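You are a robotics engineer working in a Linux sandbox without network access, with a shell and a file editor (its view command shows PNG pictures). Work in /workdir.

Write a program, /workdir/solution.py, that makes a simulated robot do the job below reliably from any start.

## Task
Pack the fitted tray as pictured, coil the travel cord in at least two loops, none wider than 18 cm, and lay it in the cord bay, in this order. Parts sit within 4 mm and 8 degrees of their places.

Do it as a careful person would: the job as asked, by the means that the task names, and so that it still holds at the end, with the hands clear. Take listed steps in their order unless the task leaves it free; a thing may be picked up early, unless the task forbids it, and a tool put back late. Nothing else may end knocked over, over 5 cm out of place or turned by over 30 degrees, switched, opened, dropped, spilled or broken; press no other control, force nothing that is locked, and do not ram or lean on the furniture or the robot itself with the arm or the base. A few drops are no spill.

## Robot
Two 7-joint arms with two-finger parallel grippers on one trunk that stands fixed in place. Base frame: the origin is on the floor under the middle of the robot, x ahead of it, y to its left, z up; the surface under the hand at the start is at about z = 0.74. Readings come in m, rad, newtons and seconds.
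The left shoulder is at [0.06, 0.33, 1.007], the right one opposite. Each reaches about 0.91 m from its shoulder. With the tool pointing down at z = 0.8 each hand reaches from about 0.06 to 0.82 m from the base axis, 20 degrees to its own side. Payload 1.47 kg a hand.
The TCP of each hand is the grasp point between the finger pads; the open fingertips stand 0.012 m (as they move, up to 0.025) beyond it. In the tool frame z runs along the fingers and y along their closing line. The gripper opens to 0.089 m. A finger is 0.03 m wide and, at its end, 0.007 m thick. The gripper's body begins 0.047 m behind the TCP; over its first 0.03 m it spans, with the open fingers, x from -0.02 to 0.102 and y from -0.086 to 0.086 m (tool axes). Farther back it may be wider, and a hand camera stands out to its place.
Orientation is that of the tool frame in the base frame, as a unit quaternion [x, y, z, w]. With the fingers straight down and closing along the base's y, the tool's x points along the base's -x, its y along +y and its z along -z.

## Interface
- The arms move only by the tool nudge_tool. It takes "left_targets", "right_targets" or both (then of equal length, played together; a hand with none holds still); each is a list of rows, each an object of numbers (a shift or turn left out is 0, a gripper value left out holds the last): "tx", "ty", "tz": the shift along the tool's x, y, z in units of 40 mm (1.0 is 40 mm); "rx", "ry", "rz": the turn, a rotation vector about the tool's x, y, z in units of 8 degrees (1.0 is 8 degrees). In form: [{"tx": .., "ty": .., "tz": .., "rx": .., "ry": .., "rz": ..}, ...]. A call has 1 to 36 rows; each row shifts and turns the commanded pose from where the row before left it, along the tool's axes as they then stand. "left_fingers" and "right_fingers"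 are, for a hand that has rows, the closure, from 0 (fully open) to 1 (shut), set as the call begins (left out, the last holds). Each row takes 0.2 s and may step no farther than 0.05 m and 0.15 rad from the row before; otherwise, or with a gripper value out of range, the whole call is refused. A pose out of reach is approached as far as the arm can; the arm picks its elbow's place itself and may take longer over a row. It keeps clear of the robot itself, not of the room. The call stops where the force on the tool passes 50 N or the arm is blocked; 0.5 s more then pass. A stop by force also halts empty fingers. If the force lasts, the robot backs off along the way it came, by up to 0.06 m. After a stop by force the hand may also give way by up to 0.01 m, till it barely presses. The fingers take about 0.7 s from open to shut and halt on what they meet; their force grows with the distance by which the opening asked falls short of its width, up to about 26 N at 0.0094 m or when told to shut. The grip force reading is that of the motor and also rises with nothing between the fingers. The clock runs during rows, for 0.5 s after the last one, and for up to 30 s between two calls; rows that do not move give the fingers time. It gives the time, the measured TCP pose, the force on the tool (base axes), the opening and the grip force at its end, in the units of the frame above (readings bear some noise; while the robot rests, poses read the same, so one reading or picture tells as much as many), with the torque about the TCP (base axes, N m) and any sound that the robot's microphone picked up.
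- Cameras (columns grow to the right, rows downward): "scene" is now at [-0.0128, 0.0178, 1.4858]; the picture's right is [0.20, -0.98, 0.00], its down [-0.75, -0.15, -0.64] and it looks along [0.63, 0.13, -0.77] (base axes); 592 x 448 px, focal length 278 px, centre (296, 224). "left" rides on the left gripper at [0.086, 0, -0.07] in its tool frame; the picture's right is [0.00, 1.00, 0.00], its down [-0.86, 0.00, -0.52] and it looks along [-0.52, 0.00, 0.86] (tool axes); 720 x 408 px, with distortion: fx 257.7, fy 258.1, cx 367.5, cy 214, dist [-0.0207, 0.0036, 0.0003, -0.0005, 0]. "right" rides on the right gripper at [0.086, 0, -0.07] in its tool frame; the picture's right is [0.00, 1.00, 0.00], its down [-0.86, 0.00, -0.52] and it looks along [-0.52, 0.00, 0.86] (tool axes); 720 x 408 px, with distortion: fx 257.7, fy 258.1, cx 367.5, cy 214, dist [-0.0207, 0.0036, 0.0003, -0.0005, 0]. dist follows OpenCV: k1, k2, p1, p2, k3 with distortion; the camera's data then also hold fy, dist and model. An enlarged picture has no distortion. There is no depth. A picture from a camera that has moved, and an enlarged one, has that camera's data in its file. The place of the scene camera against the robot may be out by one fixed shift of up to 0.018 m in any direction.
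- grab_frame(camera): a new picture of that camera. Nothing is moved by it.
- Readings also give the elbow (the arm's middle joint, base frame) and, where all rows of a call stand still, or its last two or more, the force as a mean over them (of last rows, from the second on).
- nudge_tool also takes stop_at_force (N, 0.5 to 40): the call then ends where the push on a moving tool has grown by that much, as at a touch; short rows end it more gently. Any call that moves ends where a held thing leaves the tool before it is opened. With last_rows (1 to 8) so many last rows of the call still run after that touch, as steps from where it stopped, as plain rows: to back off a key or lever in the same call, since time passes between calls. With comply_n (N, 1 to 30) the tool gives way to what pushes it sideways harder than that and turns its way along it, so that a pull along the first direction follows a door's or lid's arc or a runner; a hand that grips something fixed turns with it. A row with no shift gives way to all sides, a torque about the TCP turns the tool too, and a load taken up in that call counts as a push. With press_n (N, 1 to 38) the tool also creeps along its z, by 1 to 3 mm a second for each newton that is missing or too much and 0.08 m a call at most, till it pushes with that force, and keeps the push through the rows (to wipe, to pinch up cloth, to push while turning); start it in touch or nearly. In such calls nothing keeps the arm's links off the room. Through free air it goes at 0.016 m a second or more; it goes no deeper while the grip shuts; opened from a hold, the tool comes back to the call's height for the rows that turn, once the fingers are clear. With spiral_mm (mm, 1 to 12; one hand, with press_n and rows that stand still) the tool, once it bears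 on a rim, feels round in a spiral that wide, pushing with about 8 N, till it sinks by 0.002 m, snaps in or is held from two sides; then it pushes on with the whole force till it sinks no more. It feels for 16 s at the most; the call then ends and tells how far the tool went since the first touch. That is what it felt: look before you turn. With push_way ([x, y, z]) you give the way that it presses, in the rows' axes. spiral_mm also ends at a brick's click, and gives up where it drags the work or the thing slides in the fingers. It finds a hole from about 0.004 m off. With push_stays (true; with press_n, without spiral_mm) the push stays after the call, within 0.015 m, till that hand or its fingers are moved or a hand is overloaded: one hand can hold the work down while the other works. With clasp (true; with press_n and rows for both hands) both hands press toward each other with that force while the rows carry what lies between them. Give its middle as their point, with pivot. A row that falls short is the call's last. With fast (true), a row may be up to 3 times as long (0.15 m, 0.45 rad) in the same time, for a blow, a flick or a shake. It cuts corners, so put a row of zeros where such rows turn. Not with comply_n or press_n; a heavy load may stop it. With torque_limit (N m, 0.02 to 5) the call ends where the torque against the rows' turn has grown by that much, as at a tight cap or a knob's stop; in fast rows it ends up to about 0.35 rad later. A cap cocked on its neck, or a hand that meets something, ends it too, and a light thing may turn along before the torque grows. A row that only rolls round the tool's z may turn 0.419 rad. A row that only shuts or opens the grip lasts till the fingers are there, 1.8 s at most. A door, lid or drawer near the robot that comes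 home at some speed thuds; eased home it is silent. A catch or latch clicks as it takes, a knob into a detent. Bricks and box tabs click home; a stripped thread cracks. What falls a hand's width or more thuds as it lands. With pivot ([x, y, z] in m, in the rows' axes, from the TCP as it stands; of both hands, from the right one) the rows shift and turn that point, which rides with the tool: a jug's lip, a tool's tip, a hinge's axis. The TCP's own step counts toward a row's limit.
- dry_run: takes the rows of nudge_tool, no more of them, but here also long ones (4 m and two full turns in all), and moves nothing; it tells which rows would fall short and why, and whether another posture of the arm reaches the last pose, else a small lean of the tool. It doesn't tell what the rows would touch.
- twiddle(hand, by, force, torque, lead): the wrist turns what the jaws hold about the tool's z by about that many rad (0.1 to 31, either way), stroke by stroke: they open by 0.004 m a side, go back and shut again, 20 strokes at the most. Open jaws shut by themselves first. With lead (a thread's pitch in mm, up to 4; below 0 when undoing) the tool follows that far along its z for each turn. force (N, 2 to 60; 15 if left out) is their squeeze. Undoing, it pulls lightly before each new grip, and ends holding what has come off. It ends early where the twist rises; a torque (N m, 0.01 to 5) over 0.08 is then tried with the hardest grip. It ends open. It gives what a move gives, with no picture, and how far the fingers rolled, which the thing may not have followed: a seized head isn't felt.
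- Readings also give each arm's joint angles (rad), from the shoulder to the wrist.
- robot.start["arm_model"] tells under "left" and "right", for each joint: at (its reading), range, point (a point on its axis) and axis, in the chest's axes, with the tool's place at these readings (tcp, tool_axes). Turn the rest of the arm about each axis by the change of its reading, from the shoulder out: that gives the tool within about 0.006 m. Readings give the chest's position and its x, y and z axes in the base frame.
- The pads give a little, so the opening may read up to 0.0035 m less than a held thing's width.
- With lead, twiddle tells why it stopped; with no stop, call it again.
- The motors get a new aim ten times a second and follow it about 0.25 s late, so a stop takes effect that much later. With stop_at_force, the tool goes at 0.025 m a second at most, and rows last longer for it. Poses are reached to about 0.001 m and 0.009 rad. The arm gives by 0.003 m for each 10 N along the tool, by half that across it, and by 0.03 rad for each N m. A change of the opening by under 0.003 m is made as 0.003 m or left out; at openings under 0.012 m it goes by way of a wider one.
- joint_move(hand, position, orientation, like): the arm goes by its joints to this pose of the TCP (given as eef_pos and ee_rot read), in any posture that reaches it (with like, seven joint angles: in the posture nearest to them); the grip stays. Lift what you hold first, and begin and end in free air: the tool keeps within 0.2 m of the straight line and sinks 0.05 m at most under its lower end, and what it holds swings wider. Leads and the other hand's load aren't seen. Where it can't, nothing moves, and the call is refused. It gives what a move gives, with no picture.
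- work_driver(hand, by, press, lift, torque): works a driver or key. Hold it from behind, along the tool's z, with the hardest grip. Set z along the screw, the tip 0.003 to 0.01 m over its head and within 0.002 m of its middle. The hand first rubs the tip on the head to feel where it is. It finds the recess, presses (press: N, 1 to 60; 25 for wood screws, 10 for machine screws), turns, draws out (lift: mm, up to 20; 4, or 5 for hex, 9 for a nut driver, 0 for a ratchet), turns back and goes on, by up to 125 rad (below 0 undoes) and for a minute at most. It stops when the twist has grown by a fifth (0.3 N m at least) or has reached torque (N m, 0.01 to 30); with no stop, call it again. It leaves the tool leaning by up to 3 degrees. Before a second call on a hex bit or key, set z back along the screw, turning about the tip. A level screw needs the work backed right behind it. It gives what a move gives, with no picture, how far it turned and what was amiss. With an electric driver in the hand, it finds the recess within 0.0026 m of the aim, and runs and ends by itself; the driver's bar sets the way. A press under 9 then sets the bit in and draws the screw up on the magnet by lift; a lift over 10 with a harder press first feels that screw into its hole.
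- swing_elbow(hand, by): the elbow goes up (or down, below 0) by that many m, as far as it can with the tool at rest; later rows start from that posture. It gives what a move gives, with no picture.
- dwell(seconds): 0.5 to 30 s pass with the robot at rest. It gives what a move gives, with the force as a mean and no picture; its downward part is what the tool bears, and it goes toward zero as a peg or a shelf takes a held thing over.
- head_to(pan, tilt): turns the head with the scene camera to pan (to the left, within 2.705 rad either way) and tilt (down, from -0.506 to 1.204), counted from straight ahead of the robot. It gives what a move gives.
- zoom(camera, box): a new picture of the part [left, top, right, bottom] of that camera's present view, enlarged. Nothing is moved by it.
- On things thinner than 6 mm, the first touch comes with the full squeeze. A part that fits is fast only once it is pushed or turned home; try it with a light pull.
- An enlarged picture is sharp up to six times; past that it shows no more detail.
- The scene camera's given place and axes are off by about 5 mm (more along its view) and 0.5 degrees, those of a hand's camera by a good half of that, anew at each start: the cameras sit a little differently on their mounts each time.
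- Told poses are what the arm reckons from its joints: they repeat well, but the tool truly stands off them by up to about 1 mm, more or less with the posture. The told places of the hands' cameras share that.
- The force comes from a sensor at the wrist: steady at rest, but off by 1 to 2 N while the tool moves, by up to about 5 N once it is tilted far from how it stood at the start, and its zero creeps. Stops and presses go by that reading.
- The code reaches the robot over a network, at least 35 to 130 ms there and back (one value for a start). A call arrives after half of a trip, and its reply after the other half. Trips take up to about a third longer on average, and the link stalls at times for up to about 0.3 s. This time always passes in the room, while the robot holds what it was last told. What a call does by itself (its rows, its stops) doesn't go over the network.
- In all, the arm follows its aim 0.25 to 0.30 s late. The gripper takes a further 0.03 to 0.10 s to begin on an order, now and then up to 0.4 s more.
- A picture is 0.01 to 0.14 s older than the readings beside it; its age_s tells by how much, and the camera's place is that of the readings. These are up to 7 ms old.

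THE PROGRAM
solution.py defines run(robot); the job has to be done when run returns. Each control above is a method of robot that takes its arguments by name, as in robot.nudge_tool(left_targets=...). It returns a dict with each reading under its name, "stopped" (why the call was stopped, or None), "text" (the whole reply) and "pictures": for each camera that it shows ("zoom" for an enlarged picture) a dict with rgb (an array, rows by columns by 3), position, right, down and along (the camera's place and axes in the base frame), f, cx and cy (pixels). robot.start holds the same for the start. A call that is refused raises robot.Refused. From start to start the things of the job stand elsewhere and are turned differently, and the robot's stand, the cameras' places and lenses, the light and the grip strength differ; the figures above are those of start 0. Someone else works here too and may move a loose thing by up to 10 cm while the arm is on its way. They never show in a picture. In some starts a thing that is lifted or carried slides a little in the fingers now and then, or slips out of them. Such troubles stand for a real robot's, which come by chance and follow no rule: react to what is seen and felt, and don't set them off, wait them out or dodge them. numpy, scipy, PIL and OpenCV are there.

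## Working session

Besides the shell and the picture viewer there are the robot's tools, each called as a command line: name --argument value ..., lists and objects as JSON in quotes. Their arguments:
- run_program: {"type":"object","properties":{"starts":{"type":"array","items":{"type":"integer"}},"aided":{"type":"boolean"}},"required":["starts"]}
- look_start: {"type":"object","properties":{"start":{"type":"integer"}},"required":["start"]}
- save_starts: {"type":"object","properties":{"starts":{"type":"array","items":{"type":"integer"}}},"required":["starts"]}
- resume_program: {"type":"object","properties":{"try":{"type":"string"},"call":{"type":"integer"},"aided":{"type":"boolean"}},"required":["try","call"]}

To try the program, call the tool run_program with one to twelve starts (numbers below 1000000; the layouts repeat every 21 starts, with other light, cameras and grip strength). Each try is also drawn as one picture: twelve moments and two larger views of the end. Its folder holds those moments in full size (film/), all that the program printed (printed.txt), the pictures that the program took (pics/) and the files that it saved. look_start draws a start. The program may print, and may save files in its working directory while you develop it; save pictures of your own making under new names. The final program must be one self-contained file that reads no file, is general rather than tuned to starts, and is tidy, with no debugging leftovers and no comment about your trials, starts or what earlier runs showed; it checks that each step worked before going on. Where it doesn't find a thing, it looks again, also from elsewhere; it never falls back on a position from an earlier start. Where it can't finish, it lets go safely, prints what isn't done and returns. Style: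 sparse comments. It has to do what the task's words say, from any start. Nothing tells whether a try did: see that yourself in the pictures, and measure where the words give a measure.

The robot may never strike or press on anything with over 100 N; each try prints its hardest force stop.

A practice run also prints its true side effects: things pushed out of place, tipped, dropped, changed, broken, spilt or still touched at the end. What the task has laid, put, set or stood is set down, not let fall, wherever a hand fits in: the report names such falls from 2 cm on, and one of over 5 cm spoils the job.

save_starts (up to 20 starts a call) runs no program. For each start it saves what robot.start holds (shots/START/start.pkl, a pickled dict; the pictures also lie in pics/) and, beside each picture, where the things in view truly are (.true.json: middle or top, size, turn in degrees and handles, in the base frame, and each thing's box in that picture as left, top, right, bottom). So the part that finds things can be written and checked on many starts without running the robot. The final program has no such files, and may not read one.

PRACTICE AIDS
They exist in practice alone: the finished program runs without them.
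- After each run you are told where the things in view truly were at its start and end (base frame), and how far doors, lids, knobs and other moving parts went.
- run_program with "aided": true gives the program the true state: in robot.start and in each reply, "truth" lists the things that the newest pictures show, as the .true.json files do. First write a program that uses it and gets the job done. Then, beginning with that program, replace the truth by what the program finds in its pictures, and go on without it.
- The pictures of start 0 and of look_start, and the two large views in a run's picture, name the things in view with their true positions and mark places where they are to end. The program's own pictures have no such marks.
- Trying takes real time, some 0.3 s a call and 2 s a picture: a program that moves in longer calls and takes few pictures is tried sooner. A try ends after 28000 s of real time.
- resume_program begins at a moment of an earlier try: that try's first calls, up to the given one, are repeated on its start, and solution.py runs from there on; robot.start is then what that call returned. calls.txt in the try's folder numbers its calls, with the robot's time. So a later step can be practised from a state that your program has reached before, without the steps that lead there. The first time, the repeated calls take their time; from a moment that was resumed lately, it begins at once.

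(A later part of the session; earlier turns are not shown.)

```bash
cd /workdir; cat dev/src/50_room.py dev/src/55_move.py dev/src/57_look.py
```

```text
# ---------------------------------------------------------------- what stands in the way

CELL = 0.004
CORNER = vec(-0.3, -0.9)
CELLS = np.mgrid[0:400, 0:420, 0:1][..., 0].transpose(1, 2, 0) * CELL + [*CORNER, TABLE]
TALL = 2.0
TRAY_BLOCKS = [  # x from, x to, y from, y to and height in mm, in the tray's frame
    (-125, 125, -188, 188, 5), (-125, -121, -188, 188, 29), (121, 125, -188, 188, 29), (-125, 125, -188, -184, 29),
    (-125, 125, 184, 188, 29), (43, 47, -188, -8, 29), (-55, 47, -12, -8, 29), (-35, 55, 3, 93, 18),
    (62, 118, 9, 180, 18), (71, 99, -37, -17, 24), (63, 106, -177, -105, 24), (21, 38, 109, 171, 43),
    (-33, -17, 98, 180, 43), (-118, -112, 125, 155, 43), (-98, -53, 30, 54, 43)]


def stamp(heights, pieces):
    """Raise a height map to the tops of these convex pieces."""
    for piece in pieces:
        hull = cv2.convexHull(((piece[:, :2] - CORNER)[:, ::-1] / CELL * 8).round().astype(np.int32))
        layer = cv2.fillConvexPoly(np.zeros_like(heights), hull, float(piece[:, 2].max()), shift=3)
        np.maximum(heights, layer, out=heights)
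    return heights


def hand_points(gap):
    """Points on the fingers, and on the rest of the hand, in tool axes."""
    tip, half, across = tip_depth(gap), gap / 2, np.linspace(-0.014, 0.014, 5)
    fingers = np.r_[box_points(across, (half, half + 0.007), (tip, tip - 0.008, tip - 0.016)),
                    box_points(across, (half, half + 0.007, half + 0.014), np.arange(tip - 0.024, -0.035, -0.008))]
    body = np.concatenate([
        box_points((-0.018, 0, 0.018), np.linspace(0, 0.6 * half + 0.055, 5), (-0.047, -0.07)),
        box_points((0.04, 0.06, 0.08, 0.1), (0.01, 0.028), (-0.047, -0.07, -0.09)),
        (0.042 * yawed(np.linspace(0, np.pi, 7))[:, None, :, 0] - np.outer(np.arange(0.08, 0.2, 0.022), UP)).reshape(-1, 3)])
    return [np.r_[points, points * [1, -1, 1]] for points in (fingers, body)]


class Relief:
    """A height map that tells how far things stay above it."""

    def __init__(self, heights):
        self.maps = {0: heights}

    def at(self, points, radius=0):
        if radius not in self.maps:
            self.maps[radius] = cv2.dilate(self.maps[0], disc(radius / CELL))
        i = np.clip(((points[..., :2] - CORNER) / CELL).round().astype(int), 0, np.array(CELLS.shape[:2]) - 1)
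        return self.maps[radius][i[..., 0], i[..., 1]]

    def above(self, p, R, points, radius):
        points = p[..., None, :] + points @ np.swapaxes(R, -1, -2)
        return (points[..., 2] - self.at(points, radius)).min(-1)

    def hand(self, p, R, gap, radius):
        fingers, body = hand_points(gap)
        return np.minimum(self.above(p, R, fingers, radius), self.above(p, R, body, radius + 0.008) - 0.004)

    def arm(self, joints):
        elbow, wrist = joints[:, 3:4], np.concatenate([joints[:, 5:], (joints[:, 3:4] + joints[:, 5:6]) / 2], 1)
        return np.min([(points[..., 2] - self.at(points, r)).min(1) - r for points, r in ((elbow, 0.09), (wrist, 0.06))], 0)


class Room:
    """The tray, the parts, and a height map of everything else."""

    def __init__(self):
        self.tray, self.parts = None, {}
        self.seen = np.full(CELLS.shape[:2], TABLE, np.float32)
        self.walls = np.zeros(CELLS.shape[:2], bool)

    def carve(self, views, where):
        """Keep standing only what hides the bare table in all of these views."""
        bare = [cv2.GaussianBlur(coat(view, "table"), (0, 0), 0.7) for view in views]
        cells = np.argwhere(where & (CELLS[..., 0] > self.tray[0] - 0.36) & ~self.walls & ~self.on_tray(CELLS, 0.006))
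        for z in np.r_[np.arange(TABLE, 0.83, 0.005), np.arange(0.83, 1.0, 0.015), TALL]:
            points = CELLS[tuple(cells.T)] + (min(z, 1.0) - TABLE) * UP
            values = np.array([sample(image, view.project(points)) for view, image in zip(views, bare)])
            free = (values > 0.7).any(0)
            known = free | (np.isfinite(values).sum(0) >= 2) | (z > TABLE)
            self.seen[tuple(cells[known].T)] = z
            cells = cells[known & ~free]
            if not len(cells):
                break

    def on_tray(self, points, margin=0.0):
        return (np.abs(to_tray(self.tray, points)[..., :2]) < TRAY_HALF + margin).all(-1)

    def find_walls(self):
        x, y, _ = np.moveaxis(CELLS - [*self.tray[:2], 0], -1, 0)
        tall = self.seen == TALL
        left = (tall[np.abs(x[:, 0] - 0.1) < 0.15].mean(0) > 0.85) & (y[0] > 0.3)
        back = (tall[:, np.abs(y[0] + 0.35) < 0.12].mean(1) > 0.85) & (x[:, 0] > 0.2)
        self.walls = (left.cumsum() > 0) | (back.cumsum() > 0)[:, None]

    def forget(self, name):
        """Take a known part out of the height map; its own shape stands for it."""
        if name in self.parts:
            footprint = stamp(np.zeros_like(self.seen), placed(name, self.parts[name]))
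            self.seen[cv2.dilate(footprint, disc(8 if name == "dryer" else 3)) > 0] = TABLE

    def relief(self, without=None):
        heights = self.seen.copy()
        if self.tray is None:
            return Relief(heights)
        tall, run = heights == TALL, np.zeros_like(heights)
        for i in range(1, len(run)):
            run[i] = (run[i - 1] + CELL) * (heights[i] > TABLE + 0.05)
        behind = np.abs(CELLS[..., 1] - self.tray[1]) < 0.25
        leaning = TABLE + np.maximum(0.015 + 1.2 * run, 0.1 * ~behind)  # leaflets lean back
        heights[tall] = leaning[tall]
        heights[self.walls] = TALL
        stamp(heights, [from_tray(self.tray, box_points(b[:2], b[2:4], b[4:]) / 1000) + TABLE * UP for b in TRAY_BLOCKS])
        for name, T in self.parts.items():
            if name != without:
                stamp(heights, placed(name, T))
        return Relief(heights)


# ---------------------------------------------------------------- moving about

SAFE = 0.04


def outward(hand, p):
    return unit((p - hand.chain.shoulder) * [1, 1, 0])


class Bench:
    """Both arms in the room."""

    def __init__(self, robot):
        self.link, self.room = Link(robot), Room()
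        self.hands = self.left, self.right = Hand(self.link, "left"), Hand(self.link, "right")

    def aloft(self, hand, relief, p, R, extra, q=None):
        """A pose well clear of everything that is reached from this one in a straight line."""
        gap, up = hand.gap, max(0, SAFE + extra - relief.hand(p, R, hand.gap, 0.024))
        spots = np.array([p + min(up, 0.3) * UP - pull * outward(hand, p) for pull in (0, 0.02, 0.04, 0.07, 0.1, 0.15, 0.2)])
        angles, miss = hand.chain.inverse(spots, np.tile(R, (len(spots), 1, 1)), q, swivel=0 if q is None else q[2])
        for spot, q in zip(spots[miss < 0.001], angles[miss < 0.001]):
            line = relief.hand(np.linspace(p, spot, 12), R, gap, 0.004)
            if line.min() >= min(line[0], 0.01) - 0.001 and relief.hand(spot, R, gap, 0.024) > SAFE - 0.005:
                return spot, q
        return None

    def travel(self, hand, p, R):
        """Take the empty hand to a pose, over everything in between."""
        if np.linalg.norm(hand.p - p) < 0.004 and np.linalg.norm(rotvec(hand.R.T @ R)) < 0.03:
            return
        relief, now = self.room.relief(), hand.read("joint angles")
        for extra in (0, 0.03, 0.07, 0.12, 0.2):
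            start, goal = self.aloft(hand, relief, hand.p, hand.R, extra, now), self.aloft(hand, relief, p, R, extra)
            if start is None or goal is None:
                continue
            tcp, tool, joints, _ = hand.chain.forward(np.linspace(start[1], goal[1], 20))
            if relief.hand(tcp, tool, hand.gap, 0.016).min() > SAFE - 0.015 and relief.arm(joints).min() > 0:
                if np.linalg.norm(start[0] - hand.p) > 0.002:
                    hand.move(start[0])
                hand.jump(goal[0], R, goal[1])
                if np.linalg.norm(goal[0] - p) > 0.002 and hand.move(p, R):
                    raise Trouble(f"the {hand.side} hand was held up on its way")
                return
        raise Trouble(f"there is no clear way for the {hand.side} hand")

    def park(self, hand):
        side = 0.28 if hand is self.left else -0.45
        self.travel(hand, vec(0.33, side, 1.08), aim())

    def go(self, hand, p, R):
        """Travel with the other arm out of the way."""
        self.park(self.left if hand is self.right else self.right)
        try:
            self.travel(hand, p, R)
        except Trouble as why:
            log("via park:", why)  #D
            self.park(hand)
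            self.travel(hand, p, R)

    def glance(self, hand, eye, target, facing, size=None):
        """A picture of the target from about there, or None if the hand cannot get there."""
        relief = self.room.relief()
        tries = [viewpoint(eye - pull * outward(hand, eye), target, np.radians(facing + more))
                 for pull in (0, 0.03, 0.06, 0.1, 0.15, 0.2) for more in (0, 30, -30)]
        p, R = map(np.array, zip(*tries))
        q, miss = hand.chain.inverse(p, R)
        fine = (miss < 0.001) & (relief.hand(p, R, hand.gap, 0.024) > SAFE) & (relief.arm(hand.chain.forward(q)[2]) > 0)
        for i in np.flatnonzero(fine)[:2]:
            try:
                self.go(hand, p[i], R[i])
                return hand.look() if size is None else hand.look(target, size)
            except Trouble as why:
                log("glance:", why)  #D
        return None

    def tour(self, hand, centre, stops, size=None):
        """Pictures from several stops: (eye, target) from the centre, and the heading faced."""
        centre = vec(centre[0], centre[1], TABLE)
        views = [self.glance(hand, centre + eye, centre + [*target, 0], facing, size) for eye, target, facing in stops]
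        views = [view for view in views if view is not None]
        if not views:
            raise Trouble(f"the {hand.side} hand cannot get a view")
        return views


# ---------------------------------------------------------------- surveying the table

ORDER = ["diffuser", "nozzle", "adapter", "spray", "cap", "brush", "dryer"]
LEFT_TRAY = [((-0.06, 0.05, 0.27), (-0.02, 0.02), -100), ((-0.06, -0.06, 0.27), (-0.02, -0.02), 70)]
LEFT_SIDE = [((-0.05, 0.2, 0.3), (0.05, 0.35), 30), ((0.1, 0.25, 0.3), (0.08, 0.35), 20)]
RIGHT_TRAY = [((-0.06, -0.05, 0.27), (-0.02, -0.02), 100), ((-0.1, -0.02, 0.3), (-0.05, -0.02), 0),
              ((-0.08, -0.12, 0.3), (-0.03, -0.1), -70)]
RIGHT_SIDE = [((-0.06, -0.25, 0.35), (-0.02, -0.33), -70), ((-0.18, -0.37, 0.33), (-0.16, -0.37), 0),
              ((0.14, -0.34, 0.33), (0.16, -0.34), 0), ((-0.02, -0.55, 0.35), (0.0, -0.42), 90)]
FRONT = [((-0.22, -0.1, 0.33), (-0.22, -0.05), 80), ((-0.25, 0.06, 0.33), (-0.22, 0.1), 80)]
ROUND = [((-0.08, 0.07, 0.24), (0, 0), -20), ((-0.08, -0.09, 0.24), (0, 0), 25)]
FOUND = 0.44


class Surveyor(Bench):
    """Knows where things are."""

    def survey(self):
        room = self.room
        self.park(self.right)
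        for eye in ((0.55, 0.09, 1.17), (0.52, -0.02, 1.2), (0.45, 0.2, 1.2), (0.6, 0.12, 1.12)):
            first = self.glance(self.left, vec(*eye), vec(eye[0] + 0.03, eye[1], TABLE), 0)
            tray = spot_tray(first) if first else None
            if tray is not None:
                break
        else:
            raise Trouble("the tray is nowhere to be seen")
        tray, _ = fit_tray([first], tray)
        left = [first] + self.tour(self.left, tray, LEFT_TRAY)
        beside = self.tour(self.left, tray, LEFT_SIDE)
        right = self.tour(self.right, tray, RIGHT_TRAY)
        loose = self.tour(self.right, tray, RIGHT_SIDE)
        views = left + beside + right + loose
        hands = [self.left] * len(left + beside) + [self.right] * len(right + loose)
        room.tray, share = fit_tray(views, tray, hands=hands)
        log("tray", room.tray, round(share, 2))  #D
        for hand in self.hands:
            own = [view for view, owner in zip(views, hands) if owner is hand]
            hand.tint = table_tint(own, room.tray)
            for view in own:
                view.tint = hand.tint
        room.carve(views, ~room.walls)
        room.find_walls()
        for name in ORDER:
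            self.search(name, beside if name == "dryer" else loose)
            room.forget(name)

    def spots(self, views):
        """Where something might rest within these views."""
        spots = box_points(np.arange(0.25, 1.05, 0.005), np.arange(-0.7, 0.6, 0.005), [TABLE])
        inside = [np.abs(view.project(spots) / view.rgb.shape[1::-1] - 0.5).max(1) < 0.48 for view in views]
        spots = spots[(np.sum(inside, 0) >= min(2, len(views))) & (Relief(self.room.walls * TALL).at(spots) == 0)]
        spots[self.room.on_tray(spots), 2] = FLOOR
        return spots

    def search(self, name, views):
        """Look for a part anywhere in these views."""
        spots = self.spots(views)
        for other, T in self.room.parts.items():
            if other != name:
                spots = spots[np.linalg.norm(spots[:, :2] - T[:2, 3], axis=1) > 0.02]
        T, score = find(name, views, spots) if len(spots) else (None, 0)
        log("search", name, None if T is None else T[:3, 3], round(score, 2))  #D
        self.room.parts.pop(name, None)
        if score > FOUND:
            self.room.parts[name] = T
        return score > FOUND

    def others(self, name):
        return [piece for other, T in self.room.parts.items() if other != name for piece in placed(other, T)]

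    def confirm(self, name, views):
        """Fit a part anew near where it was last seen."""
        if name not in self.room.parts:
            return False
        T = self.room.parts[name]
        spread = vec(0.004, 0.004, 0, 0, 0, 0.1 * (name in PERIODS))
        above = RING_TOP if np.linalg.norm((T - self.place(name))[:2, 3]) < 0.01 else 0
        starts = [frame(shift, np.eye(3)) @ T for shift in np.r_[[vec(0, 0, 0)], box_points((-0.003, 0.003), (-0.003, 0.003), [0])]]
        fit, score = best_fit(name, starts, views, spread, (4, 2.5, 1.5, 1.5), above=above)
        colour = likeness(name, fit, views)
        log("confirm", name, (fit - T)[:3, 3] * 1000, round(np.degrees(rotvec(fit[:3, :3] @ T[:3, :3].T)[2]), 1), round(colour, 2), round(score / (colour + 1e-9), 2))  #D
        there = colour > 0.2 and score > 0.55 * colour
        if there:
            self.room.parts[name] = fit
        return there

    def place(self, name):
        """The pose in which a part belongs."""
        x, y, z, yaw = PLACES[name]
        T = frame(from_tray(self.room.tray, vec(x, y, TABLE + z)), yawed(self.room.tray[2] + np.radians(yaw)))
        if name == "cap" and "spray" in self.room.parts:
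            T[:2, 3] = self.room.parts["spray"][:2, 3]
        return T

    def refit_tray(self, views, hidden):
        tray, share = fit_tray(views, self.room.tray, hidden, reaches=(3.9, 3, 2, 1.5))
        log("refit tray", (tray - self.room.tray) * 1000, round(share, 2))  #D
        if share > 0.55:
            self.room.tray = tray

    def beside_tray(self, points):
        return to_tray(self.room.tray, points)[..., 1] < -TRAY_HALF[1]

    def review_loose(self):
        """Look again at everything to the right of the tray."""
        room = self.room
        views = self.tour(self.right, room.tray, RIGHT_SIDE)
        room.carve(views, self.beside_tray(CELLS))
        for name in [name for name, T in room.parts.items() if self.beside_tray(T[:3, 3])]:
            if self.confirm(name, views) or self.search(name, views):
                room.forget(name)

    def locate(self, name):
        """The present pose of a part, from new pictures."""
        room = self.room
        if name in room.parts and self.beside_tray(room.parts[name][:3, 3]):
            self.review_loose()
        elif name in room.parts:
            middle = moved(room.parts[name], np.concatenate(SHAPES[name]).mean(0))
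            on_tray = room.on_tray(middle)
            hand = self.left if middle[1] > room.tray[1] else self.right
            views = self.tour(hand, middle, ROUND, 0.25) if on_tray or middle[1] < room.tray[1] + 0.2 else self.tour(hand, room.tray, LEFT_SIDE)
            if on_tray:
                self.refit_tray(views, self.others(None))
            if not self.confirm(name, views):
                self.search(name, views)
        for hand, stops in ((self.right, RIGHT_TRAY), (self.right, RIGHT_SIDE), (self.left, LEFT_SIDE), (self.right, FRONT)):
            if name not in room.parts and self.search(name, self.tour(hand, room.tray, stops)):
                room.forget(name)
        if name not in room.parts:
            raise Trouble(f"the {name} is nowhere to be seen")
        return room.parts[name]
```

```bash
cd /workdir; cat dev/src/58_pack.py; cat dev/e_pack.py; cat dev/shim.py; cat dev/mk.sh
```

```text
# ---------------------------------------------------------------- packing

PLACES = {  # x, y, height and yaw in the tray's frame
    "diffuser": (0.010, 0.048, 0.005, 0), "nozzle": (0.090, 0.150, 0.005, 90), "adapter": (0.090, 0.085, 0.005, 90),
    "spray": (0.090, 0.028, 0.005, 0), "cap": (0.090, 0.028, 0.0543, 0), "brush": (0.085, -0.096, 0.005, -90),
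    "dryer": (-0.1106, 0.139, 0.041, 0)}
BAY = vec(-0.039, -0.098, FLOOR)
BAY_HALF = vec(0.080, 0.084)
HOVER = 0.06
DRYER_DETOUR = vec((-0.125, 0.27, 0.81), (-0.245, 0.19, 0.81), (-0.245, -0.06, 0.81))  # draws its cord off the tray
OPENING = 0.013
FEELING = np.r_[[vec(0, 0, 0)], 0.003 * yawed(np.arange(6) * np.pi / 3)[:, :, 0]]
ANY = range(0, 360, 12)
HOLDS = {  # headings of the hand on the upright part, the width gripped, and how low the fingers go
    "diffuser": [(ANY, 0.051, 0.037)],
    "nozzle": [((90, 270), 0.056, 0.028)],
    "adapter": [((0, 180), 0.032, 0.027), ((90, 270), 0.038, 0.027)],
    "spray": [(ANY, 0.028, 0.022)],
    "cap": [(ANY, 0.028, 0.004)],
}
ROUGH_HOLDS = {"nozzle": [(ANY, 0.056, 0.003)], "adapter": [(ANY, 0.048, 0.012)]}  # good enough to fetch it
Plan = collections.namedtuple("Plan", "cost hand grip width goal twist")


def grips(name, rough):
    """Tool poses in the part's own frame, the widths gripped and what each costs."""
    def grip(pad, R, width, depth, cost):
        return frame(pad - R[:, 2] * (tip_depth(width) - depth), R), width, cost

    def across(pad, yaws, rolls, width, depth):
        return [grip(pad, aim(yaw, pitch) @ turn([roll, 0, 0]), width, depth - 0.011 * abs(roll), 2 * abs(roll) + abs(pitch))
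                for yaw in yaws for pitch in np.radians([-12, 0, 12]) for roll in np.radians(rolls)]

    def upright(holds, extra):
        return [grip(UP * (low + 0.009 * np.cos(pitch) + 0.015 * abs(np.sin(pitch))) - short * yawed(yaw)[:, 0],
                     aim(yaw, pitch), width, 0.009, extra + 2 * pitch ** 2 + 200 * short)
                for yaws, width, low in holds for yaw in np.radians(yaws) for pitch in np.radians([-15, -8, *range(0, 61, 6)])
                for short in ((0, 0.005) if pitch > 0.7 else (0,))]

    if name == "dryer":
        ways = across(vec(0.054, 0, 0) + 0.058 * HANDLE_WAY, [heading(HANDLE_WAY)], range(-16, 17, 4), 0.0357, 0.011)
    elif name == "brush":
        ways = across(vec(-0.015, 0, 0.0155), (0, np.pi), range(-36, 37, 4), 0.016, 0.009)
    else:
        ways = upright(HOLDS[name], 0) + upright(ROUGH_HOLDS.get(name, []) if rough else [], 0.7)
    return [np.array(column) for column in zip(*ways)]


def effort(hand, relief, poses, gaps):
    """The cost of working at these tool poses (infinite if out of reach or too tight), and the turn of the wrist."""
    cost, wound = np.full(len(poses), np.inf), np.zeros(len(poses))
    for gap in np.unique(gaps):
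        i = np.flatnonzero((gaps == gap) & (poses[:, 2, 2] < -0.3) & hand.chain.near_enough(poses[:, :3, 3], poses[:, :3, :3]))
        i = i[relief.hand(poses[i, :3, 3], poses[i, :3, :3], gap, 0.004) > 0.0012]
        if not len(i):
            continue
        p, R = poses[i, :3, 3], poses[i, :3, :3]
        tight = sum(relief.hand(p - 0.015 * R[:, :, 2], R, gap, r) < 0.002 for r in (0.008, 0.016, 0.028))
        q, miss = hand.chain.inverse(p + 0.002 * outward(hand, p), R)
        miss += hand.chain.inverse(p + HOVER * UP, R, q, 16)[1]
        stretch = np.minimum(hand.chain.inverse(p + 0.02 * outward(hand, p), R, q, 16)[1], 0.02)
        fine = (miss < 0.001) & (np.abs(q[:, 6]) < 2.75) & (relief.arm(hand.chain.forward(q)[2]) > 0)
        cost[i] = np.where(fine, 0.3 * tight + 80 * stretch + 0.02 * q[:, 6] ** 2 + 0.3 * q[:, 4] ** 2, np.inf)
        wound[i] = np.sign(hand.chain.axes[0, 2]) * (q[:, 0] + q[:, 2] - q[:, 6])
    return cost, wound


class Packer(Surveyor):
    """Picks the parts up and sets them down."""

    cord_trails = True

    def plans(self, name, T, goal, twists, rough=False):
        """Ways to take a part from T to the goal, turned there by one of the twists; the best first."""
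        relief, (G, widths, costs) = self.room.relief(name), grips(name, rough)
        found = []
        for hand in self.hands:
            take, before = effort(hand, relief, T @ G, widths + OPENING)
            best = np.argsort(take + costs)[:min(np.isfinite(take).sum(), 60)]
            for twist in twists if len(best) else ():
                end = goal @ frame(0, yawed(twist))
                leave, after = effort(hand, relief, end @ G[best], widths[best] + 0.008)
                spin = rotvec(end[:3, :3] @ T[:3, :3].T)[2]
                spin = after - before[best] + wrap(spin - after + before[best])
                total = take[best] + costs[best] + leave + 0.1 * spin ** 2
                found += [Plan(c, hand, G[i], widths[i], end, s) for c, i, s in zip(total, best, spin) if np.isfinite(c)]
        return sorted(found, key=lambda plan: plan.cost)

    def route(self, name, plan, start, end):
        """Tool poses that carry the part as low as may be between two tool poses, or None."""
        relief, hand, a, b = self.room.relief(name), plan.hand, start[:3, 3], end[:3, 3]
        load = moved(np.linalg.inv(plan.grip), np.concatenate(SHAPES[name])[::2])
        spin = plan.twist + wrap(rotvec(end[:3, :3] @ start[:3, :3].T)[2] - plan.twist)
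        tilt = rotvec(yawed(-spin) @ end[:3, :3] @ start[:3, :3].T)
        lines = [[a, a + at * (b - a) + bow * unit(np.cross(UP, b - a)), b]
                 for bow in (0, 0.04, -0.04, 0.08, -0.08, 0.13, -0.13) for at in (0.3, 0.5, 0.7)]
        if name == "dryer" and self.cord_trails:
            lines = [[a, *from_tray(self.room.tray, DRYER_DETOUR), b]]
        ways = []
        for line in lines:
            p = resample(np.array(line), 0.015)
            u = np.linspace(0, 1, len(p))
            R = yawed(spin * u) @ turn(np.outer(np.minimum(3 * u, 1), tilt)) @ start[:3, :3]
            need = 0.012 - np.minimum(relief.above(p, R, load, 0.012), relief.hand(p, R, plan.width, 0.012))
            lift = maximum_filter1d(need.clip(0.015), 5)
            ways.append((lift.mean() + lift.max() + 0.003 * len(p), p + np.outer(lift, UP), R))
        for _, p, R in sorted(ways, key=lambda way: way[0])[:8]:
            q, miss = hand.chain.inverse(p, R)
            if p[:, 2].max() < 1.0 and miss.max() < 0.001 and relief.arm(hand.chain.forward(q)[2]).min() > 0:
                return list(zip(p, R))
        return None

    def workable(self, name, T, plans):
        return next((plan for plan in plans[:12] if self.route(name, plan, T @ plan.grip, plan.goal @ plan.grip)), None)

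    def plan(self, name, T):
        """How to bring a part to its place, or else to the cord bay for a better grip."""
        place = self.place(name)
        twists = np.arange(0, 2 * np.pi, PERIODS.get(name, np.pi / 12))
        plan = self.workable(name, T, self.plans(name, T, place, twists))
        staged = np.linalg.norm(to_tray(self.room.tray, T[:3, 3]) - BAY) < 0.02
        if plan and (plan.cost < 1.5 or staged or name == "dryer"):
            return plan
        options = [plan] if plan else []
        for yaw in np.arange(0, PERIODS.get(name, 0.1), np.pi / 6):
            stop = frame(from_tray(self.room.tray, BAY), yawed(yaw))
            onward = self.plans(name, stop, place, twists)
            if onward:
                options += [way._replace(cost=way.cost + 0.5 * onward[0].cost) for way in self.plans(name, T, stop, twists, True)]
        plan = self.workable(name, T, sorted(options, key=lambda way: way.cost))
        if not plan:
            raise Trouble(f"the {name} cannot be reached")
        return plan

    def seated(self, name):
        T, place = self.room.parts[name], self.place(name)
        middle = np.concatenate(SHAPES[name]).mean(0)
        off = moved(T, middle) - moved(place, middle)
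        twist = wrap(rotvec(T[:3, :3] @ place[:3, :3].T)[2], PERIODS[name]) if name in PERIODS else 0
        log("seated?", name, off * 1000, round(np.degrees(twist), 1))  #D
        return np.linalg.norm(off) < 0.0045 and abs(twist) < np.radians(7)

    def pick(self, name, plan):
        """Close the hand on the part; gives the part's pose in the tool's axes."""
        hand, parts = plan.hand, self.room.parts
        tool, before = parts[name] @ plan.grip, parts[name]
        self.go(hand, tool[:3, 3] + HOVER * UP, tool[:3, :3])
        hand.fingers(plan.width + OPENING)
        middle = moved(parts[name], np.concatenate(SHAPES[name]).mean(0))
        if not self.confirm(name, [hand.look(middle, 0.2)]) or np.abs(parts[name] - before)[:3, 3].max() > 0.006:
            raise Trouble(f"the {name} has been moved")
        tool = parts[name] @ plan.grip
        p, R = tool[:3, 3], tool[:3, :3]
        near = p - 0.015 * R[:, 2]
        hand.move(vec(*near[:2], hand.p[2]), R)
        if hand.follow([(near, R), (p, R)], stop_at_force=6):
            hand.move(hand.p + HOVER * UP)
            raise Trouble(f"the fingers met something beside the {name}")
        hand.fingers(0)
        log("gripped", name, hand.side, round(hand.gap, 4), plan.width, (hand.p - p) * 1000, hand.read("gripper_force"))  #D
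        if not 0.62 * plan.width < hand.gap < plan.width + 0.004:
            self.release(hand, plan.width + OPENING)
            raise Trouble(f"the grip on the {name} is wrong")
        held = np.linalg.solve(frame(hand.p, hand.R), parts[name])
        held[1, 3] = np.linalg.inv(plan.grip)[1, 3]
        return held

    def release(self, hand, gap):
        hand.fingers(gap)
        back = hand.p - 0.015 * hand.R[:, 2]
        hand.follow([(back, hand.R), (back + (HOVER - 0.015) * UP, hand.R)])

    def in_hand(self, name, hand, held):
        """The held part's pose in the tool's axes as the camera sees it, and the score."""
        tool = frame(hand.p, hand.R)
        view = hand.look(moved(tool @ held, np.concatenate(SHAPES[name]).mean(0)), 0.16)
        T, score = best_fit(name, [tool @ held], [view], vec(0.004, 0.001, 0.004, 0, 0.1, 0), (5, 3, 2, 1.5, 1.5), about=tool)
        return np.linalg.solve(tool, T), score

    def carry(self, name, hand, poses, **options):
        """Move with a part in the hand, and notice if it is lost."""
        gap, held = hand.gap, np.linalg.solve(frame(hand.p, hand.R), self.room.parts[name])
        stop = hand.follow(poses, **options)
        self.room.parts[name] = frame(hand.p, hand.R) @ held
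        if hand.gap < 0.5 * gap or "left the tool" in (stop or ""):
            log("LOST", name, stop, hand.gap, self.room.parts[name][:3, 3])  #D
            self.room.parts[name] = self.resting(name, self.room.parts[name])
            hand.move(hand.p + HOVER * UP)
            raise Trouble(f"the {name} slipped out of the fingers")
        return stop

    def resting(self, name, T):
        """Where a part would stand if it came straight down."""
        ground = FLOOR if self.room.on_tray(T[:3, 3]) else TABLE
        return frame(vec(*T[:2, 3], ground), yawed(heading(T[:3, 0]))) @ POSTURES.get(name, np.eye(4))

    def set_down(self, name, plan, held):
        """Lower the part by touch; where it bears on a rim, try a little to the side."""
        hand, tool = plan.hand, plan.goal @ np.linalg.inv(held)
        p, R, high = tool[:3, 3], tool[:3, :3], []
        for shift in [*FEELING, None]:
            at = p + (FEELING[np.argmin(np.array(high) - 0.002 * (np.arange(len(high)) == 0))] if shift is None else shift)
            self.carry(name, hand, [(vec(*at[:2], max(hand.p[2] + 0.004 * bool(high), p[2] + 0.02)), R), (at + 0.02 * UP, R)], stop_at_force=6)
            self.carry(name, hand, [(at - 0.004 * UP, R)], step=0.002, stop_at_force=4)
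            high.append(hand.p[2] - p[2])
            log("down", (hand.p - p) * 1000, hand.read("wrist_force"))  #D
            if high[-1] < 0.0055:
                break
        if name == "cap" and plan.goal[2, 3] > RIM:
            for force in (16, 24):
                self.carry(name, hand, [(hand.p - 0.012 * UP, R)], step=0.001, stop_at_force=force)
                log("push", force, (hand.p - p) * 1000, hand.read("wrist_force"))  #D
                if hand.p[2] - p[2] < high[-1] - 0.0011:
                    break
            hand.move(vec(*at[:2], hand.p[2] + 0.0005), R)

    def transfer(self, name, plan):
        hand, parts = plan.hand, self.room.parts
        held = self.pick(name, plan)
        first, score = self.in_hand(name, hand, held)
        log("first", (first - held)[:3, 3] * 1000, np.degrees(rotvec(first[:3, :3] @ held[:3, :3].T)), round(score, 2))  #D
        route = self.route(name, plan, frame(hand.p, hand.R), plan.goal @ np.linalg.inv(held))
        if route is None:
            self.release(hand, plan.width + OPENING)
            raise Trouble(f"there is no way for the {name}")
        stop = self.carry(name, hand, route[:1] + route[1::2] + route[-1:])
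        log("carried", stop, "lift", round(max(p[2] for p, _ in route) - route[0][0][2], 3), round(hand.gap, 4), hand.read("wrist_force"))  #D
        second, score = self.in_hand(name, hand, first)
        log("second", (second - first)[:3, 3] * 1000, np.degrees(rotvec(second[:3, :3] @ first[:3, :3].T)), round(score, 2))  #D
        slide = second @ np.linalg.inv(first)
        if np.abs(second - first)[:3, 3].max() > 0.0035 or np.linalg.norm(rotvec(slide[:3, :3])) > 0.08:
            held = slide @ held
        self.set_down(name, plan, held)
        self.cord_trails &= name != "dryer"
        parts[name] = plan.goal
        self.release(hand, plan.width + 0.008)

    def pack(self, name):
        for _ in range(7):
            try:
                T = self.locate(name)
                if self.seated(name):
                    return
                plan = self.plan(name, T)
                log("plan", name, plan.hand.side, round(plan.cost, 2), "tilt", round(np.degrees(np.arccos(-0.9999 * (T @ plan.grip)[2, 2]))), "spin", round(np.degrees(plan.twist)), plan.goal[:3, 3])  #D
                self.transfer(name, plan)
            except Trouble as trouble:
                print(trouble)
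        raise Trouble(f"the {name} is not in its place")


TN={'diffuser':'diffuser bowl','nozzle':'styling nozzle','adapter':'plug adapter','spray':'heat spray','cap':'heat spray cap','brush':'round brush','dryer':'blue travel dryer','plug':'travel dryer plug','tray':'fitted tray'}
def truth(b, name):
    t = b.link.reading.get('truth') or []; t = t['things'] if isinstance(t, dict) else t
    return next((x for x in t if x['name'] == TN[name]), None)
def spy(b):
    ih, cf = b.in_hand, b.confirm
    def in_hand(name, hand, held):
        out = ih(name, hand, held); t = truth(b, name)
        if t: log('TRUE', name, (np.array(t['centre']) - hand.p) @ hand.R * 1000, t['tilt'], round(np.degrees(wrap(np.radians(t['yaw']) - heading(hand.R[:, 1])))), 'g', -hand.R[2].round(2))
        return out
    def confirm(name, views, *a):
        out = cf(name, views, *a); t = truth(b, name)
        if t and not out: log('TRUEAT', name, t['centre'], t['tilt'], t['yaw'])
        return out
    b.in_hand, b.confirm = in_hand, confirm
def run(robot):
    shim(robot); b = Packer(robot); spy(b)
    try:
        b.survey()
        for name in ORDER: b.pack(name)
        TAG[0] = 'END'; b.tour(b.right, b.room.tray, FRONT)
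        b.park(b.left); b.park(b.right)
    except Trouble as t: print('gave up:', t)
    finally: dump(); pickle.dump((b.room.tray, b.room.parts, b.left.mount, b.left.tint, b.right.mount, b.right.tint, b.room.seen, b.room.walls), open('room.pkl', 'wb'))
import pickle
def shim(robot):
    if 'arm_model' not in robot.start:
        r = robot.dwell(seconds=0.5); robot.start.update({k: v for k, v in r.items() if k != 'pictures'})
        robot.start['chest position'] = [0, 0, 0]; robot.start['chest axes'] = np.eye(3); robot.start['arm_model'] = {}
        for h, g in (('left', 1), ('right', -1)):
            y = .33 * g
            robot.start['arm_model'][h] = dict(at=[0] * 7, range=[[-3.05433, 3.05433], [-2.02458, 2.05949], [-3.05433, 3.05433], [-0.05236, 3.15905], [-3.05433, 3.05433], [-1.65806, 3.10669], [-3.05433, 3.05433]],
                 point=[[.06, y, 1.007], [.06, y, 1.007], [.06, y, 1.3], [.1125, y, 1.3], [.035, y, 1.6425], [.035, y, 1.6425], [-.041, y, 1.7395]],
                 axis=[[0, 0, -g], [0, 1., 0]] * 3 + [[0, 0, -g]], tcp=[-.041, y, 1.8893], tool_axes=np.diag([-1., -1, 1]))
SAVED = []; TAG = ['']
_init = View.__init__
def _keep(self, picture, tcp, gap, mount, tint=None):
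    _init(self, picture, tcp, gap, mount, tint); self.n = len(SAVED)
    SAVED.append(dict(picture, tcp=tcp, gap=gap, mount=np.array(mount), tint=tint, tag=TAG[0]))
View.__init__ = _keep
def dump(): pickle.dump(SAVED, open('pics.pkl', 'wb'))
CAL0 = {'left': np.array([-2.0, 0.8, -8.1, 0.7, -0.3, 2.3]) / 1000, 'right': np.array([-3.2, -0.4, 3.5, -0.3, -0.9, -4.3]) / 1000}
np.set_printoptions(precision=4, suppress=True, linewidth=200)
def log(*a): print(*[np.round(x, 4 if np.abs(x).max() < 1.0 else 1) if isinstance(x, np.ndarray) and x.size else x[:18] + '..' + x[30:75] if isinstance(x, str) and x.startswith('stopped') else x for x in a], f'#{len(SAVED)}', file=open('log.txt', 'a'), flush=True)
#!/bin/sh
cd /workdir; cat dev/src/*.py dev/shim.py "$@" > solution.py; python3 -m py_compile solution.py
```

```bash
cd /workdir; cat dev/e_d1.py dev/e_d2.py dev/e_d3.py; cat dev/m1.py dev/m4.py; cat dev/m5.py; cat dev/ctx_027_start7.py | cut -c1-250
```

```text
def run(robot):
    b = restore(robot); R, L = b.right, b.left
    b.go = lambda hand, p, Q: b.travel(hand, p, Q)
    t = b.room.tray * [1, 1, 0]; c = t + vec(-.17, -.2, .76)
    try:
        b.travel(L, *viewpoint(t + vec(-.27, .06, 1.0), c, -1.3))
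        K = [UNFLIPPED[:4], vec(-.11, -.21, .87, 130), vec(-.16, -.17, .84, 175), vec(-.17, -.19, .80, 200), vec(-.17, -.19, .774, 200)]
        for a, d in zip(K, K[1:]):
            b.stroke([a, d], True); TAG[0] = 'w'; L.look(c, .3); R.look()
    except Trouble as t: print('gave up', t)
    finally: dump()
def lead(b, tag):
    R, L = b.right, b.left; t = b.room.tray * [1, 1, 0]; TAG[0] = tag
    cord, sup = b.line([L.look(t + vec(-.16, -.15, .76), .3), R.look()], .34); np.save(f'trace_{tag}.npy', cord)
    X = to_tray(b.room.tray, cord); log(tag, sup[15:].mean().round(2), np.c_[X[16:31:2] * 1000, headings(cord)[16:31:2] + 360].round().astype(int).tolist())
    return X, headings(cord) + 360
def run(robot):
    b = restore(robot); R, L = b.right, b.left
    b.go = lambda hand, p, Q: b.travel(hand, p, Q)
    t = b.room.tray * [1, 1, 0]; c = t + vec(-.17, -.2, .76)
    try:
        log(L.move(*viewpoint(t + vec(-.27, .08, 1.02), t + vec(-.2, -.04, .76), -1.3)))
        k = vec(-.17, -.19, .774, 200); n = vec(-.185, -.16, .795, 205); b.stroke([k, k + vec(0, 0, .02, 0), n], True); k = n
        for i, z in enumerate((.79, .785, .775, None)):
            X, H = lead(b, f's{i}')
            if z is None: break
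            n = vec(*X[22, :2], z, np.clip(H[22] - 10, 190, 250)); b.stroke([k, n], True); k = n; log(k * [1000, 1000, 1000, 1])
    except Trouble as t: print('gave up', t)
    finally: dump()
def run(robot):
    b = restore(robot); R, L = b.right, b.left
    t = b.room.tray * [1, 1, 0]
    def see(tag, c=(-.16, -.15, .76)): TAG[0] = tag; L.look(t + c, .3); R.look()
    try:
        k = vec(-.213, -.149, .775, 200); p, Q = b.pose(k, True); R.move(p, Q)
        for gap in (.012, .02, .028): R.fingers(gap)
        see('w'); log(R.move(vec(*p[:2], TABLE + tip_depth(.028) - .004), Q, step=.001, stop_at_force=3), R.p[2] - tip_depth(R.gap), R.read('wrist_force'))
        ground = R.p[2] - tip_depth(R.gap); see('w')
        for gap in (.02, .012, 0): R.move(vec(*p[:2], ground + tip_depth(max(gap, 0.005)) + 0.0002), Q, right_fingers=1 - gap / FULL_GAP)
        for _ in range(4):
            R.fingers(0); log("pinch", R.gap, R.read("gripper_force"))
            if R.read("gripper_force") > 20: break
            R.fingers(R.gap + 0.0032)
        k[2] = R.p[2]
        for n in (vec(-.205, -.149, .83, 205), vec(-.14, -.16, .85, 270), vec(-.07, -.14, .84, 325), vec(-.045, -.145, .80, 350), vec(-.04, -.162, .777, 355)):
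            b.stroke([k, n], True); k = n; see('w', (-.1, -.12, .78))
    except Trouble as t: print('gave up', t)
    finally: dump()
import sys; _A=sys.argv[1:]; sys.argv=sys.argv[:1]
from k1 import *
sys.argv+=_A
T6=np.r_[TRAY[:2],0,0,0,0]
def K6(k): return np.r_[k,np.zeros(6-len(k))]+T6
def tile(r,txt="",S=480):
    X=r.nodes()-TRAY; q,Q=r.frame(); q=q-TRAY; im=np.full((int(.47*S),int(.46*S),3),255,np.uint8); top=lambda p:(int((.10-p[1])*S),int((.10-p[0])*S))
    for a,b in (((-.123,-.186),(.123,.186)),((.045,-.186),(.045,-.01)),((-.055,-.01),(.045,-.01))): cv2.rectangle(im,top(a),top(b),(200,170,120),1)
    for c,rr in (((.01,.048),.04),((.09,.028),.014)): cv2.circle(im,top(c),int(rr*S),(150,150,150),1)
    cv2.line(im,top(D1[0]-TRAY+[.054,0,0]),top(D1[0]-TRAY+ROOT),(190,190,190),10)
    X=np.r_[X,[q+.068*Q[:,0]]]
    for i in np.argsort(X[1:,2]+X[:-1,2]):
        z=(X[i,2]+X[i+1,2])/2; c=(0,0,0) if z<.758 else (0,150,0) if z<.769 else (255,140,0) if z<.79 else (255,0,0) if z<.85 else (0,0,255)
        cv2.line(im,top(X[i]),top(X[i+1]),c,6 if i==len(X)-2 else 2,cv2.LINE_AA)
    for s in (.15,.3,.45): cv2.circle(im,top(r.point(s)[0]-TRAY),3,(0,200,200),-1)
    p,R=r.pose()
    if p[2]<1.9: p=p-TRAY+.0245*R[:,2]; cv2.circle(im,top(p),5,(200,0,200),1); cv2.line(im,top(p),top(p+.03*R[:,0]),(200,0,200),1)
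    cv2.putText(im,txt,(3,12),0,.4,(0,0,0),1,cv2.LINE_AA); cv2.rectangle(im,(0,0),im.shape[1::-1],(0,0,0),1); return im
def go(r,keys,ims=None,speed=.15):
    for k in keys:
        r.to(leaned(r,K6(k)),rest=0,speed=speed)
        if ims is not None: ims.append(tile(r,' '.join(f'{v:.3g}' for v in k[:4]).replace('0.','.')))
def end(r,ims=None):
    h=r.score(); r.drop(.02,.6); s=r.score()
    if ims is not None: ims.append(tile(r,'%.0f %.0f t%.2f'%(h,s,stats(r)['turn'])))
    return h,s
def page(rows,out='/tmp/a.png'):
    n=max(map(len,rows)); z=rows[0][0]*0+255; cv2.imwrite(out,np.vstack([np.hstack(list(r)+[z]*(n-len(r))) for r in rows])[...,::-1])
if __name__=='__main__':
    W=[(0.068,-0.187,0.893,100,0.5,8.5),(0.038,-0.042,0.946,105,1,17),(-0.026,0.012,0.90,152,10,10.5),(-0.177,-0.016,0.892,221,19,4),(-0.143,-0.002,0.835,362,8,-2.5),(-0.052,-0.151,0.777,350,-3.5,-9)]
    PULL=[(.06,-.17,.9,100),(.02,.03,.93,170),(-.10,.02,.92,240),(-.11,-.2,.86,280),(-.09,-.2,.81,300),(-.05,-.16,.777,350)]
    FAR=[(.09,-.17,.86,90),(.09,.05,.90,160),(-.03,.07,.90,230),(-.05,-.05,.86,300),(.03,-.13,.82,370),(-.03,-.16,.777,370)]
    rows=[]
    for K,seed,s0 in ((W,0,.64),(W,1,.64),(PULL,0,.64),(PULL,0,.58),(FAR,0,.64),(FAR,0,.58)):
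        r=held(seed,s0,.05); I=[tile(r)]; go(r,K,I); end(r,I); rows.append(I)
    page(rows)
from m3 import *
ROUND=[(-.11,-.19,.87,130),(-.16,-.11,.84,190),(-.175,-.13,.81,235)]
def clamp3(r,sa):
    for z in (.79,.772):
        p,a=r.point(sa); r.to([p[0],p[1],z,dedup(a,250)-5],rest=0,speed=.15)
    p,R=r.pose(); i=int(sa/r.l); q,Q=r.frame(i); t=R[:,0]; ax=np.cross(Q[:,0],t); W=Rot.from_rotvec(ax/np.linalg.norm(ax)*np.arccos(Q[:,0]@t)).as_matrix()@Q
    r.setgap(.14); r.to(r.at-[0,0,.0065,0,0,0],rest=0); p,R=r.pose()
    r.m.eq_obj2id[2]=r.ids[i]; r.d.eq_active[2]=1; a,b,A,B=R.T@(q-p),np.array([-(sa-i*r.l),0,.0222]),Rot.from_matrix(R.T@Q),Rot.from_matrix(R.T@W); z0=r.m.eq_data[:2,5].copy()
    for u in np.linspace(0,1,13)[1:]:
        r.m.eq_data[2,:3]=0; r.m.eq_data[2,3:6]=a+u*(b-a); r.m.eq_data[2,6:10]=np.roll((A*Rot.from_rotvec(u*(A.inv()*B).as_rotvec())).as_quat(),1); r.m.eq_data[:2,5]=z0-.0054*min(1,2*u); r.wait(.03)
    r.jaws(.0098,.15)
@functools.lru_cache(None)
def ready3(seed,i0,it,ia):
    r=begin(seed,i0*.01,it*.01); go(r,ROUND,speed=.2); clamp3(r,ia*.01); r.wait(.1); return r,[a.copy() for a in KEEP(r)],r.at.copy(),r.g
def begin3(seed,s0,tail,sa):
    r,A,at,g=ready3(seed,*[int(round(v*100)) for v in (s0,tail,sa)]); r.d.warning.number[:]=0
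    for a,b in zip(KEEP(r),A): a[:]=b
    r.d.qacc_warmstart[:]=0; r.bad=0; r.at=at.copy(); r.setgap(g); r.sh=SH['right'][seed%3]; mujoco.mj_forward(r.m,r.d); r.F=[]; return r
if __name__=='__main__':
    rows=[]
    for seed,sa,K in ((0,.18,[(-.085,-.12,.84,310),(-.07,-.135,.80,330),(-.065,-.155,.777,335)]),(1,.2,[(-.085,-.12,.84,310),(-.06,-.135,.80,340),(-.055,-.16,.777,345)]),
        (2,.22,[(-.07,-.13,.84,320),(-.045,-.145,.80,350),(-.04,-.165,.777,355)]),(3,.24,[(-.06,-.14,.84,330),(-.03,-.15,.80,365),(-.02,-.165,.777,370)]),(4,.2,[(-.07,-.13,.84,320),(-.045,-.145,.80,350),(-.04,-.165,.777,355)])):
        r=begin3(seed,.64,.05,sa); I=[tile(r,str((r.at-T6)[:4].round(3)))]; go(r,[r.at-T6+[0,0,.06,0,0,0]]+K,I); end(r,I); rows.append(I); print(force(r))
    page(rows)
from m3 import *
SA=float(os.environ.get('SA',.22))
def room(k,gap=.036):
    """clearance between the open fingers and the tray"""
    a=np.radians(k[3]); P=[]
    for u in (-.015,.015):
        for v,h in ((gap/2+.007,0),(gap/2+.015,.026)):
            q=k[:2]+[u*np.cos(a)-v*np.sin(a),u*np.sin(a)+v*np.cos(a)]+(.0245-h)*np.radians(k[4:6]); P.append(np.linalg.norm(np.maximum(np.abs(q)-[.125,.188],0)) or (np.abs(q)-[.125,.188]).max())
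    return min(P)
def keys5(x):
    K=np.zeros((4,6)); K[:3]=x[:18].reshape(3,6); K[3]=[x[18],x[19],.772,x[20],0,0]; return K
def play(x,seed,ims=None,gen=0):
    g=np.random.default_rng(seed+1000*gen); r=begin(seed,.64+np.clip(g.normal()*.008,-.014,.014),.05); K=keys5(np.array(x)); r.bad+=np.maximum(0,.795-K[:3,2]).sum()*1000+np.maximum(0,np.hypot(*K[:,4:].T)-20).sum()
    go(r,K,ims,.17); r.wait(.25); r.low=lower(r); r.room=room(K[3]); return r
def value(r):
    s,off,a,z=r.low; return abs(off)*1000+max(0,abs(s-SA)-.005)*500+.3*max(0,abs(a)-12)+max(0,z-.004)*1000+1000*max(0,.014-r.room)+r.bad
def cost(x,gen): return np.mean([value(play(x,(2*gen+k)%NW,gen=gen)) for k in range(2)])
X0=np.r_[-.13,-.22,.86,130,0,0, -.2,-.14,.83,190,0,0, -.22,-.14,.80,220,0,0, -.18,-.17,235]
if __name__=='__main__':
    if sys.argv[1]=='v':
        x=np.load(f'dev/m5_{sys.argv[2]}.npy'); print(keys5(x).round(3).tolist()); rows=[]
        for seed in range(8):
            I=[]; r=play(x,seed,I,99); print(np.round(r.low,3),round(r.room,3)); rows.append(I)
        page([rows[0]+rows[1],rows[2]+rows[3],[q[-1] for q in rows]])
    else:
        x,b=cma(cost,X0,np.r_[[.03,.03,.02,18,6,6]*3,.012,.012,12],900,lam=14,T=float(sys.argv[1])); np.save(f'dev/m5_{sys.argv[2]}.npy',x)
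import zlib, base64
def restore(robot):
    shim(robot); b = Coiler(robot); r = b.room
    r.tray, r.parts, b.left.mount, b.left.tint, b.right.mount, b.right.tint, seen, r.walls = pickle.loads(zlib.decompress(base64.b64decode(b'eNrt3WuMXGUBxvFZeoE01GDYICYkaCCElQRQwMjUzaxQJLa2yhKifkDS22RpoJTtNimsSAW5FFcoYWpIiAZxiSIS/ICwkMIG5IslconRaiRID
    r.seen = seen.astype(np.float32); b.cord_trails = False; return b
def snap(b, tag, box=(130, 150, 430, 377)): SAVED.append(dict(b.link.call('zoom', camera='scene', box=list(box))['pictures']['zoom'], tag=tag))
def leftwatch(b):
    t = b.room.tray * [1, 1, 0]; b.left.fingers(0); b.travel(b.left, *viewpoint(t + vec(-.175, .22, 1.1), t + vec(-.085, -.15, .8), -1.3))
def watchl(b, tag, size=.42):
    TAG[0] = tag; b.left.look(b.room.tray * [1, 1, 0] + vec(-.06, -.12, .8), size)

def stereo(b, tag, size=.42, eyes=((-.30, .17, 1.05), (-.04, .30, 1.10))):
    t = b.room.tray * [1, 1, 0]; c = t + vec(-.07, -.11, .80); L = b.left; TAG[0] = tag
    P = []
    for e in eyes:
        e = t + e; R = aim(heading(e - c)); P.append((e - R @ CAMERA_AT, R))
    order = sorted(range(len(P)), key=lambda i: np.linalg.norm(P[i][0] - L.p)); n = len(SAVED)
    for i in order:
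        if np.linalg.norm(P[i][0] - L.p) > .01: b.travel(L, *P[i])
        L.look(c, size)
    SAVED[n:] = [SAVED[n + order.index(i)] for i in range(len(P))]
```

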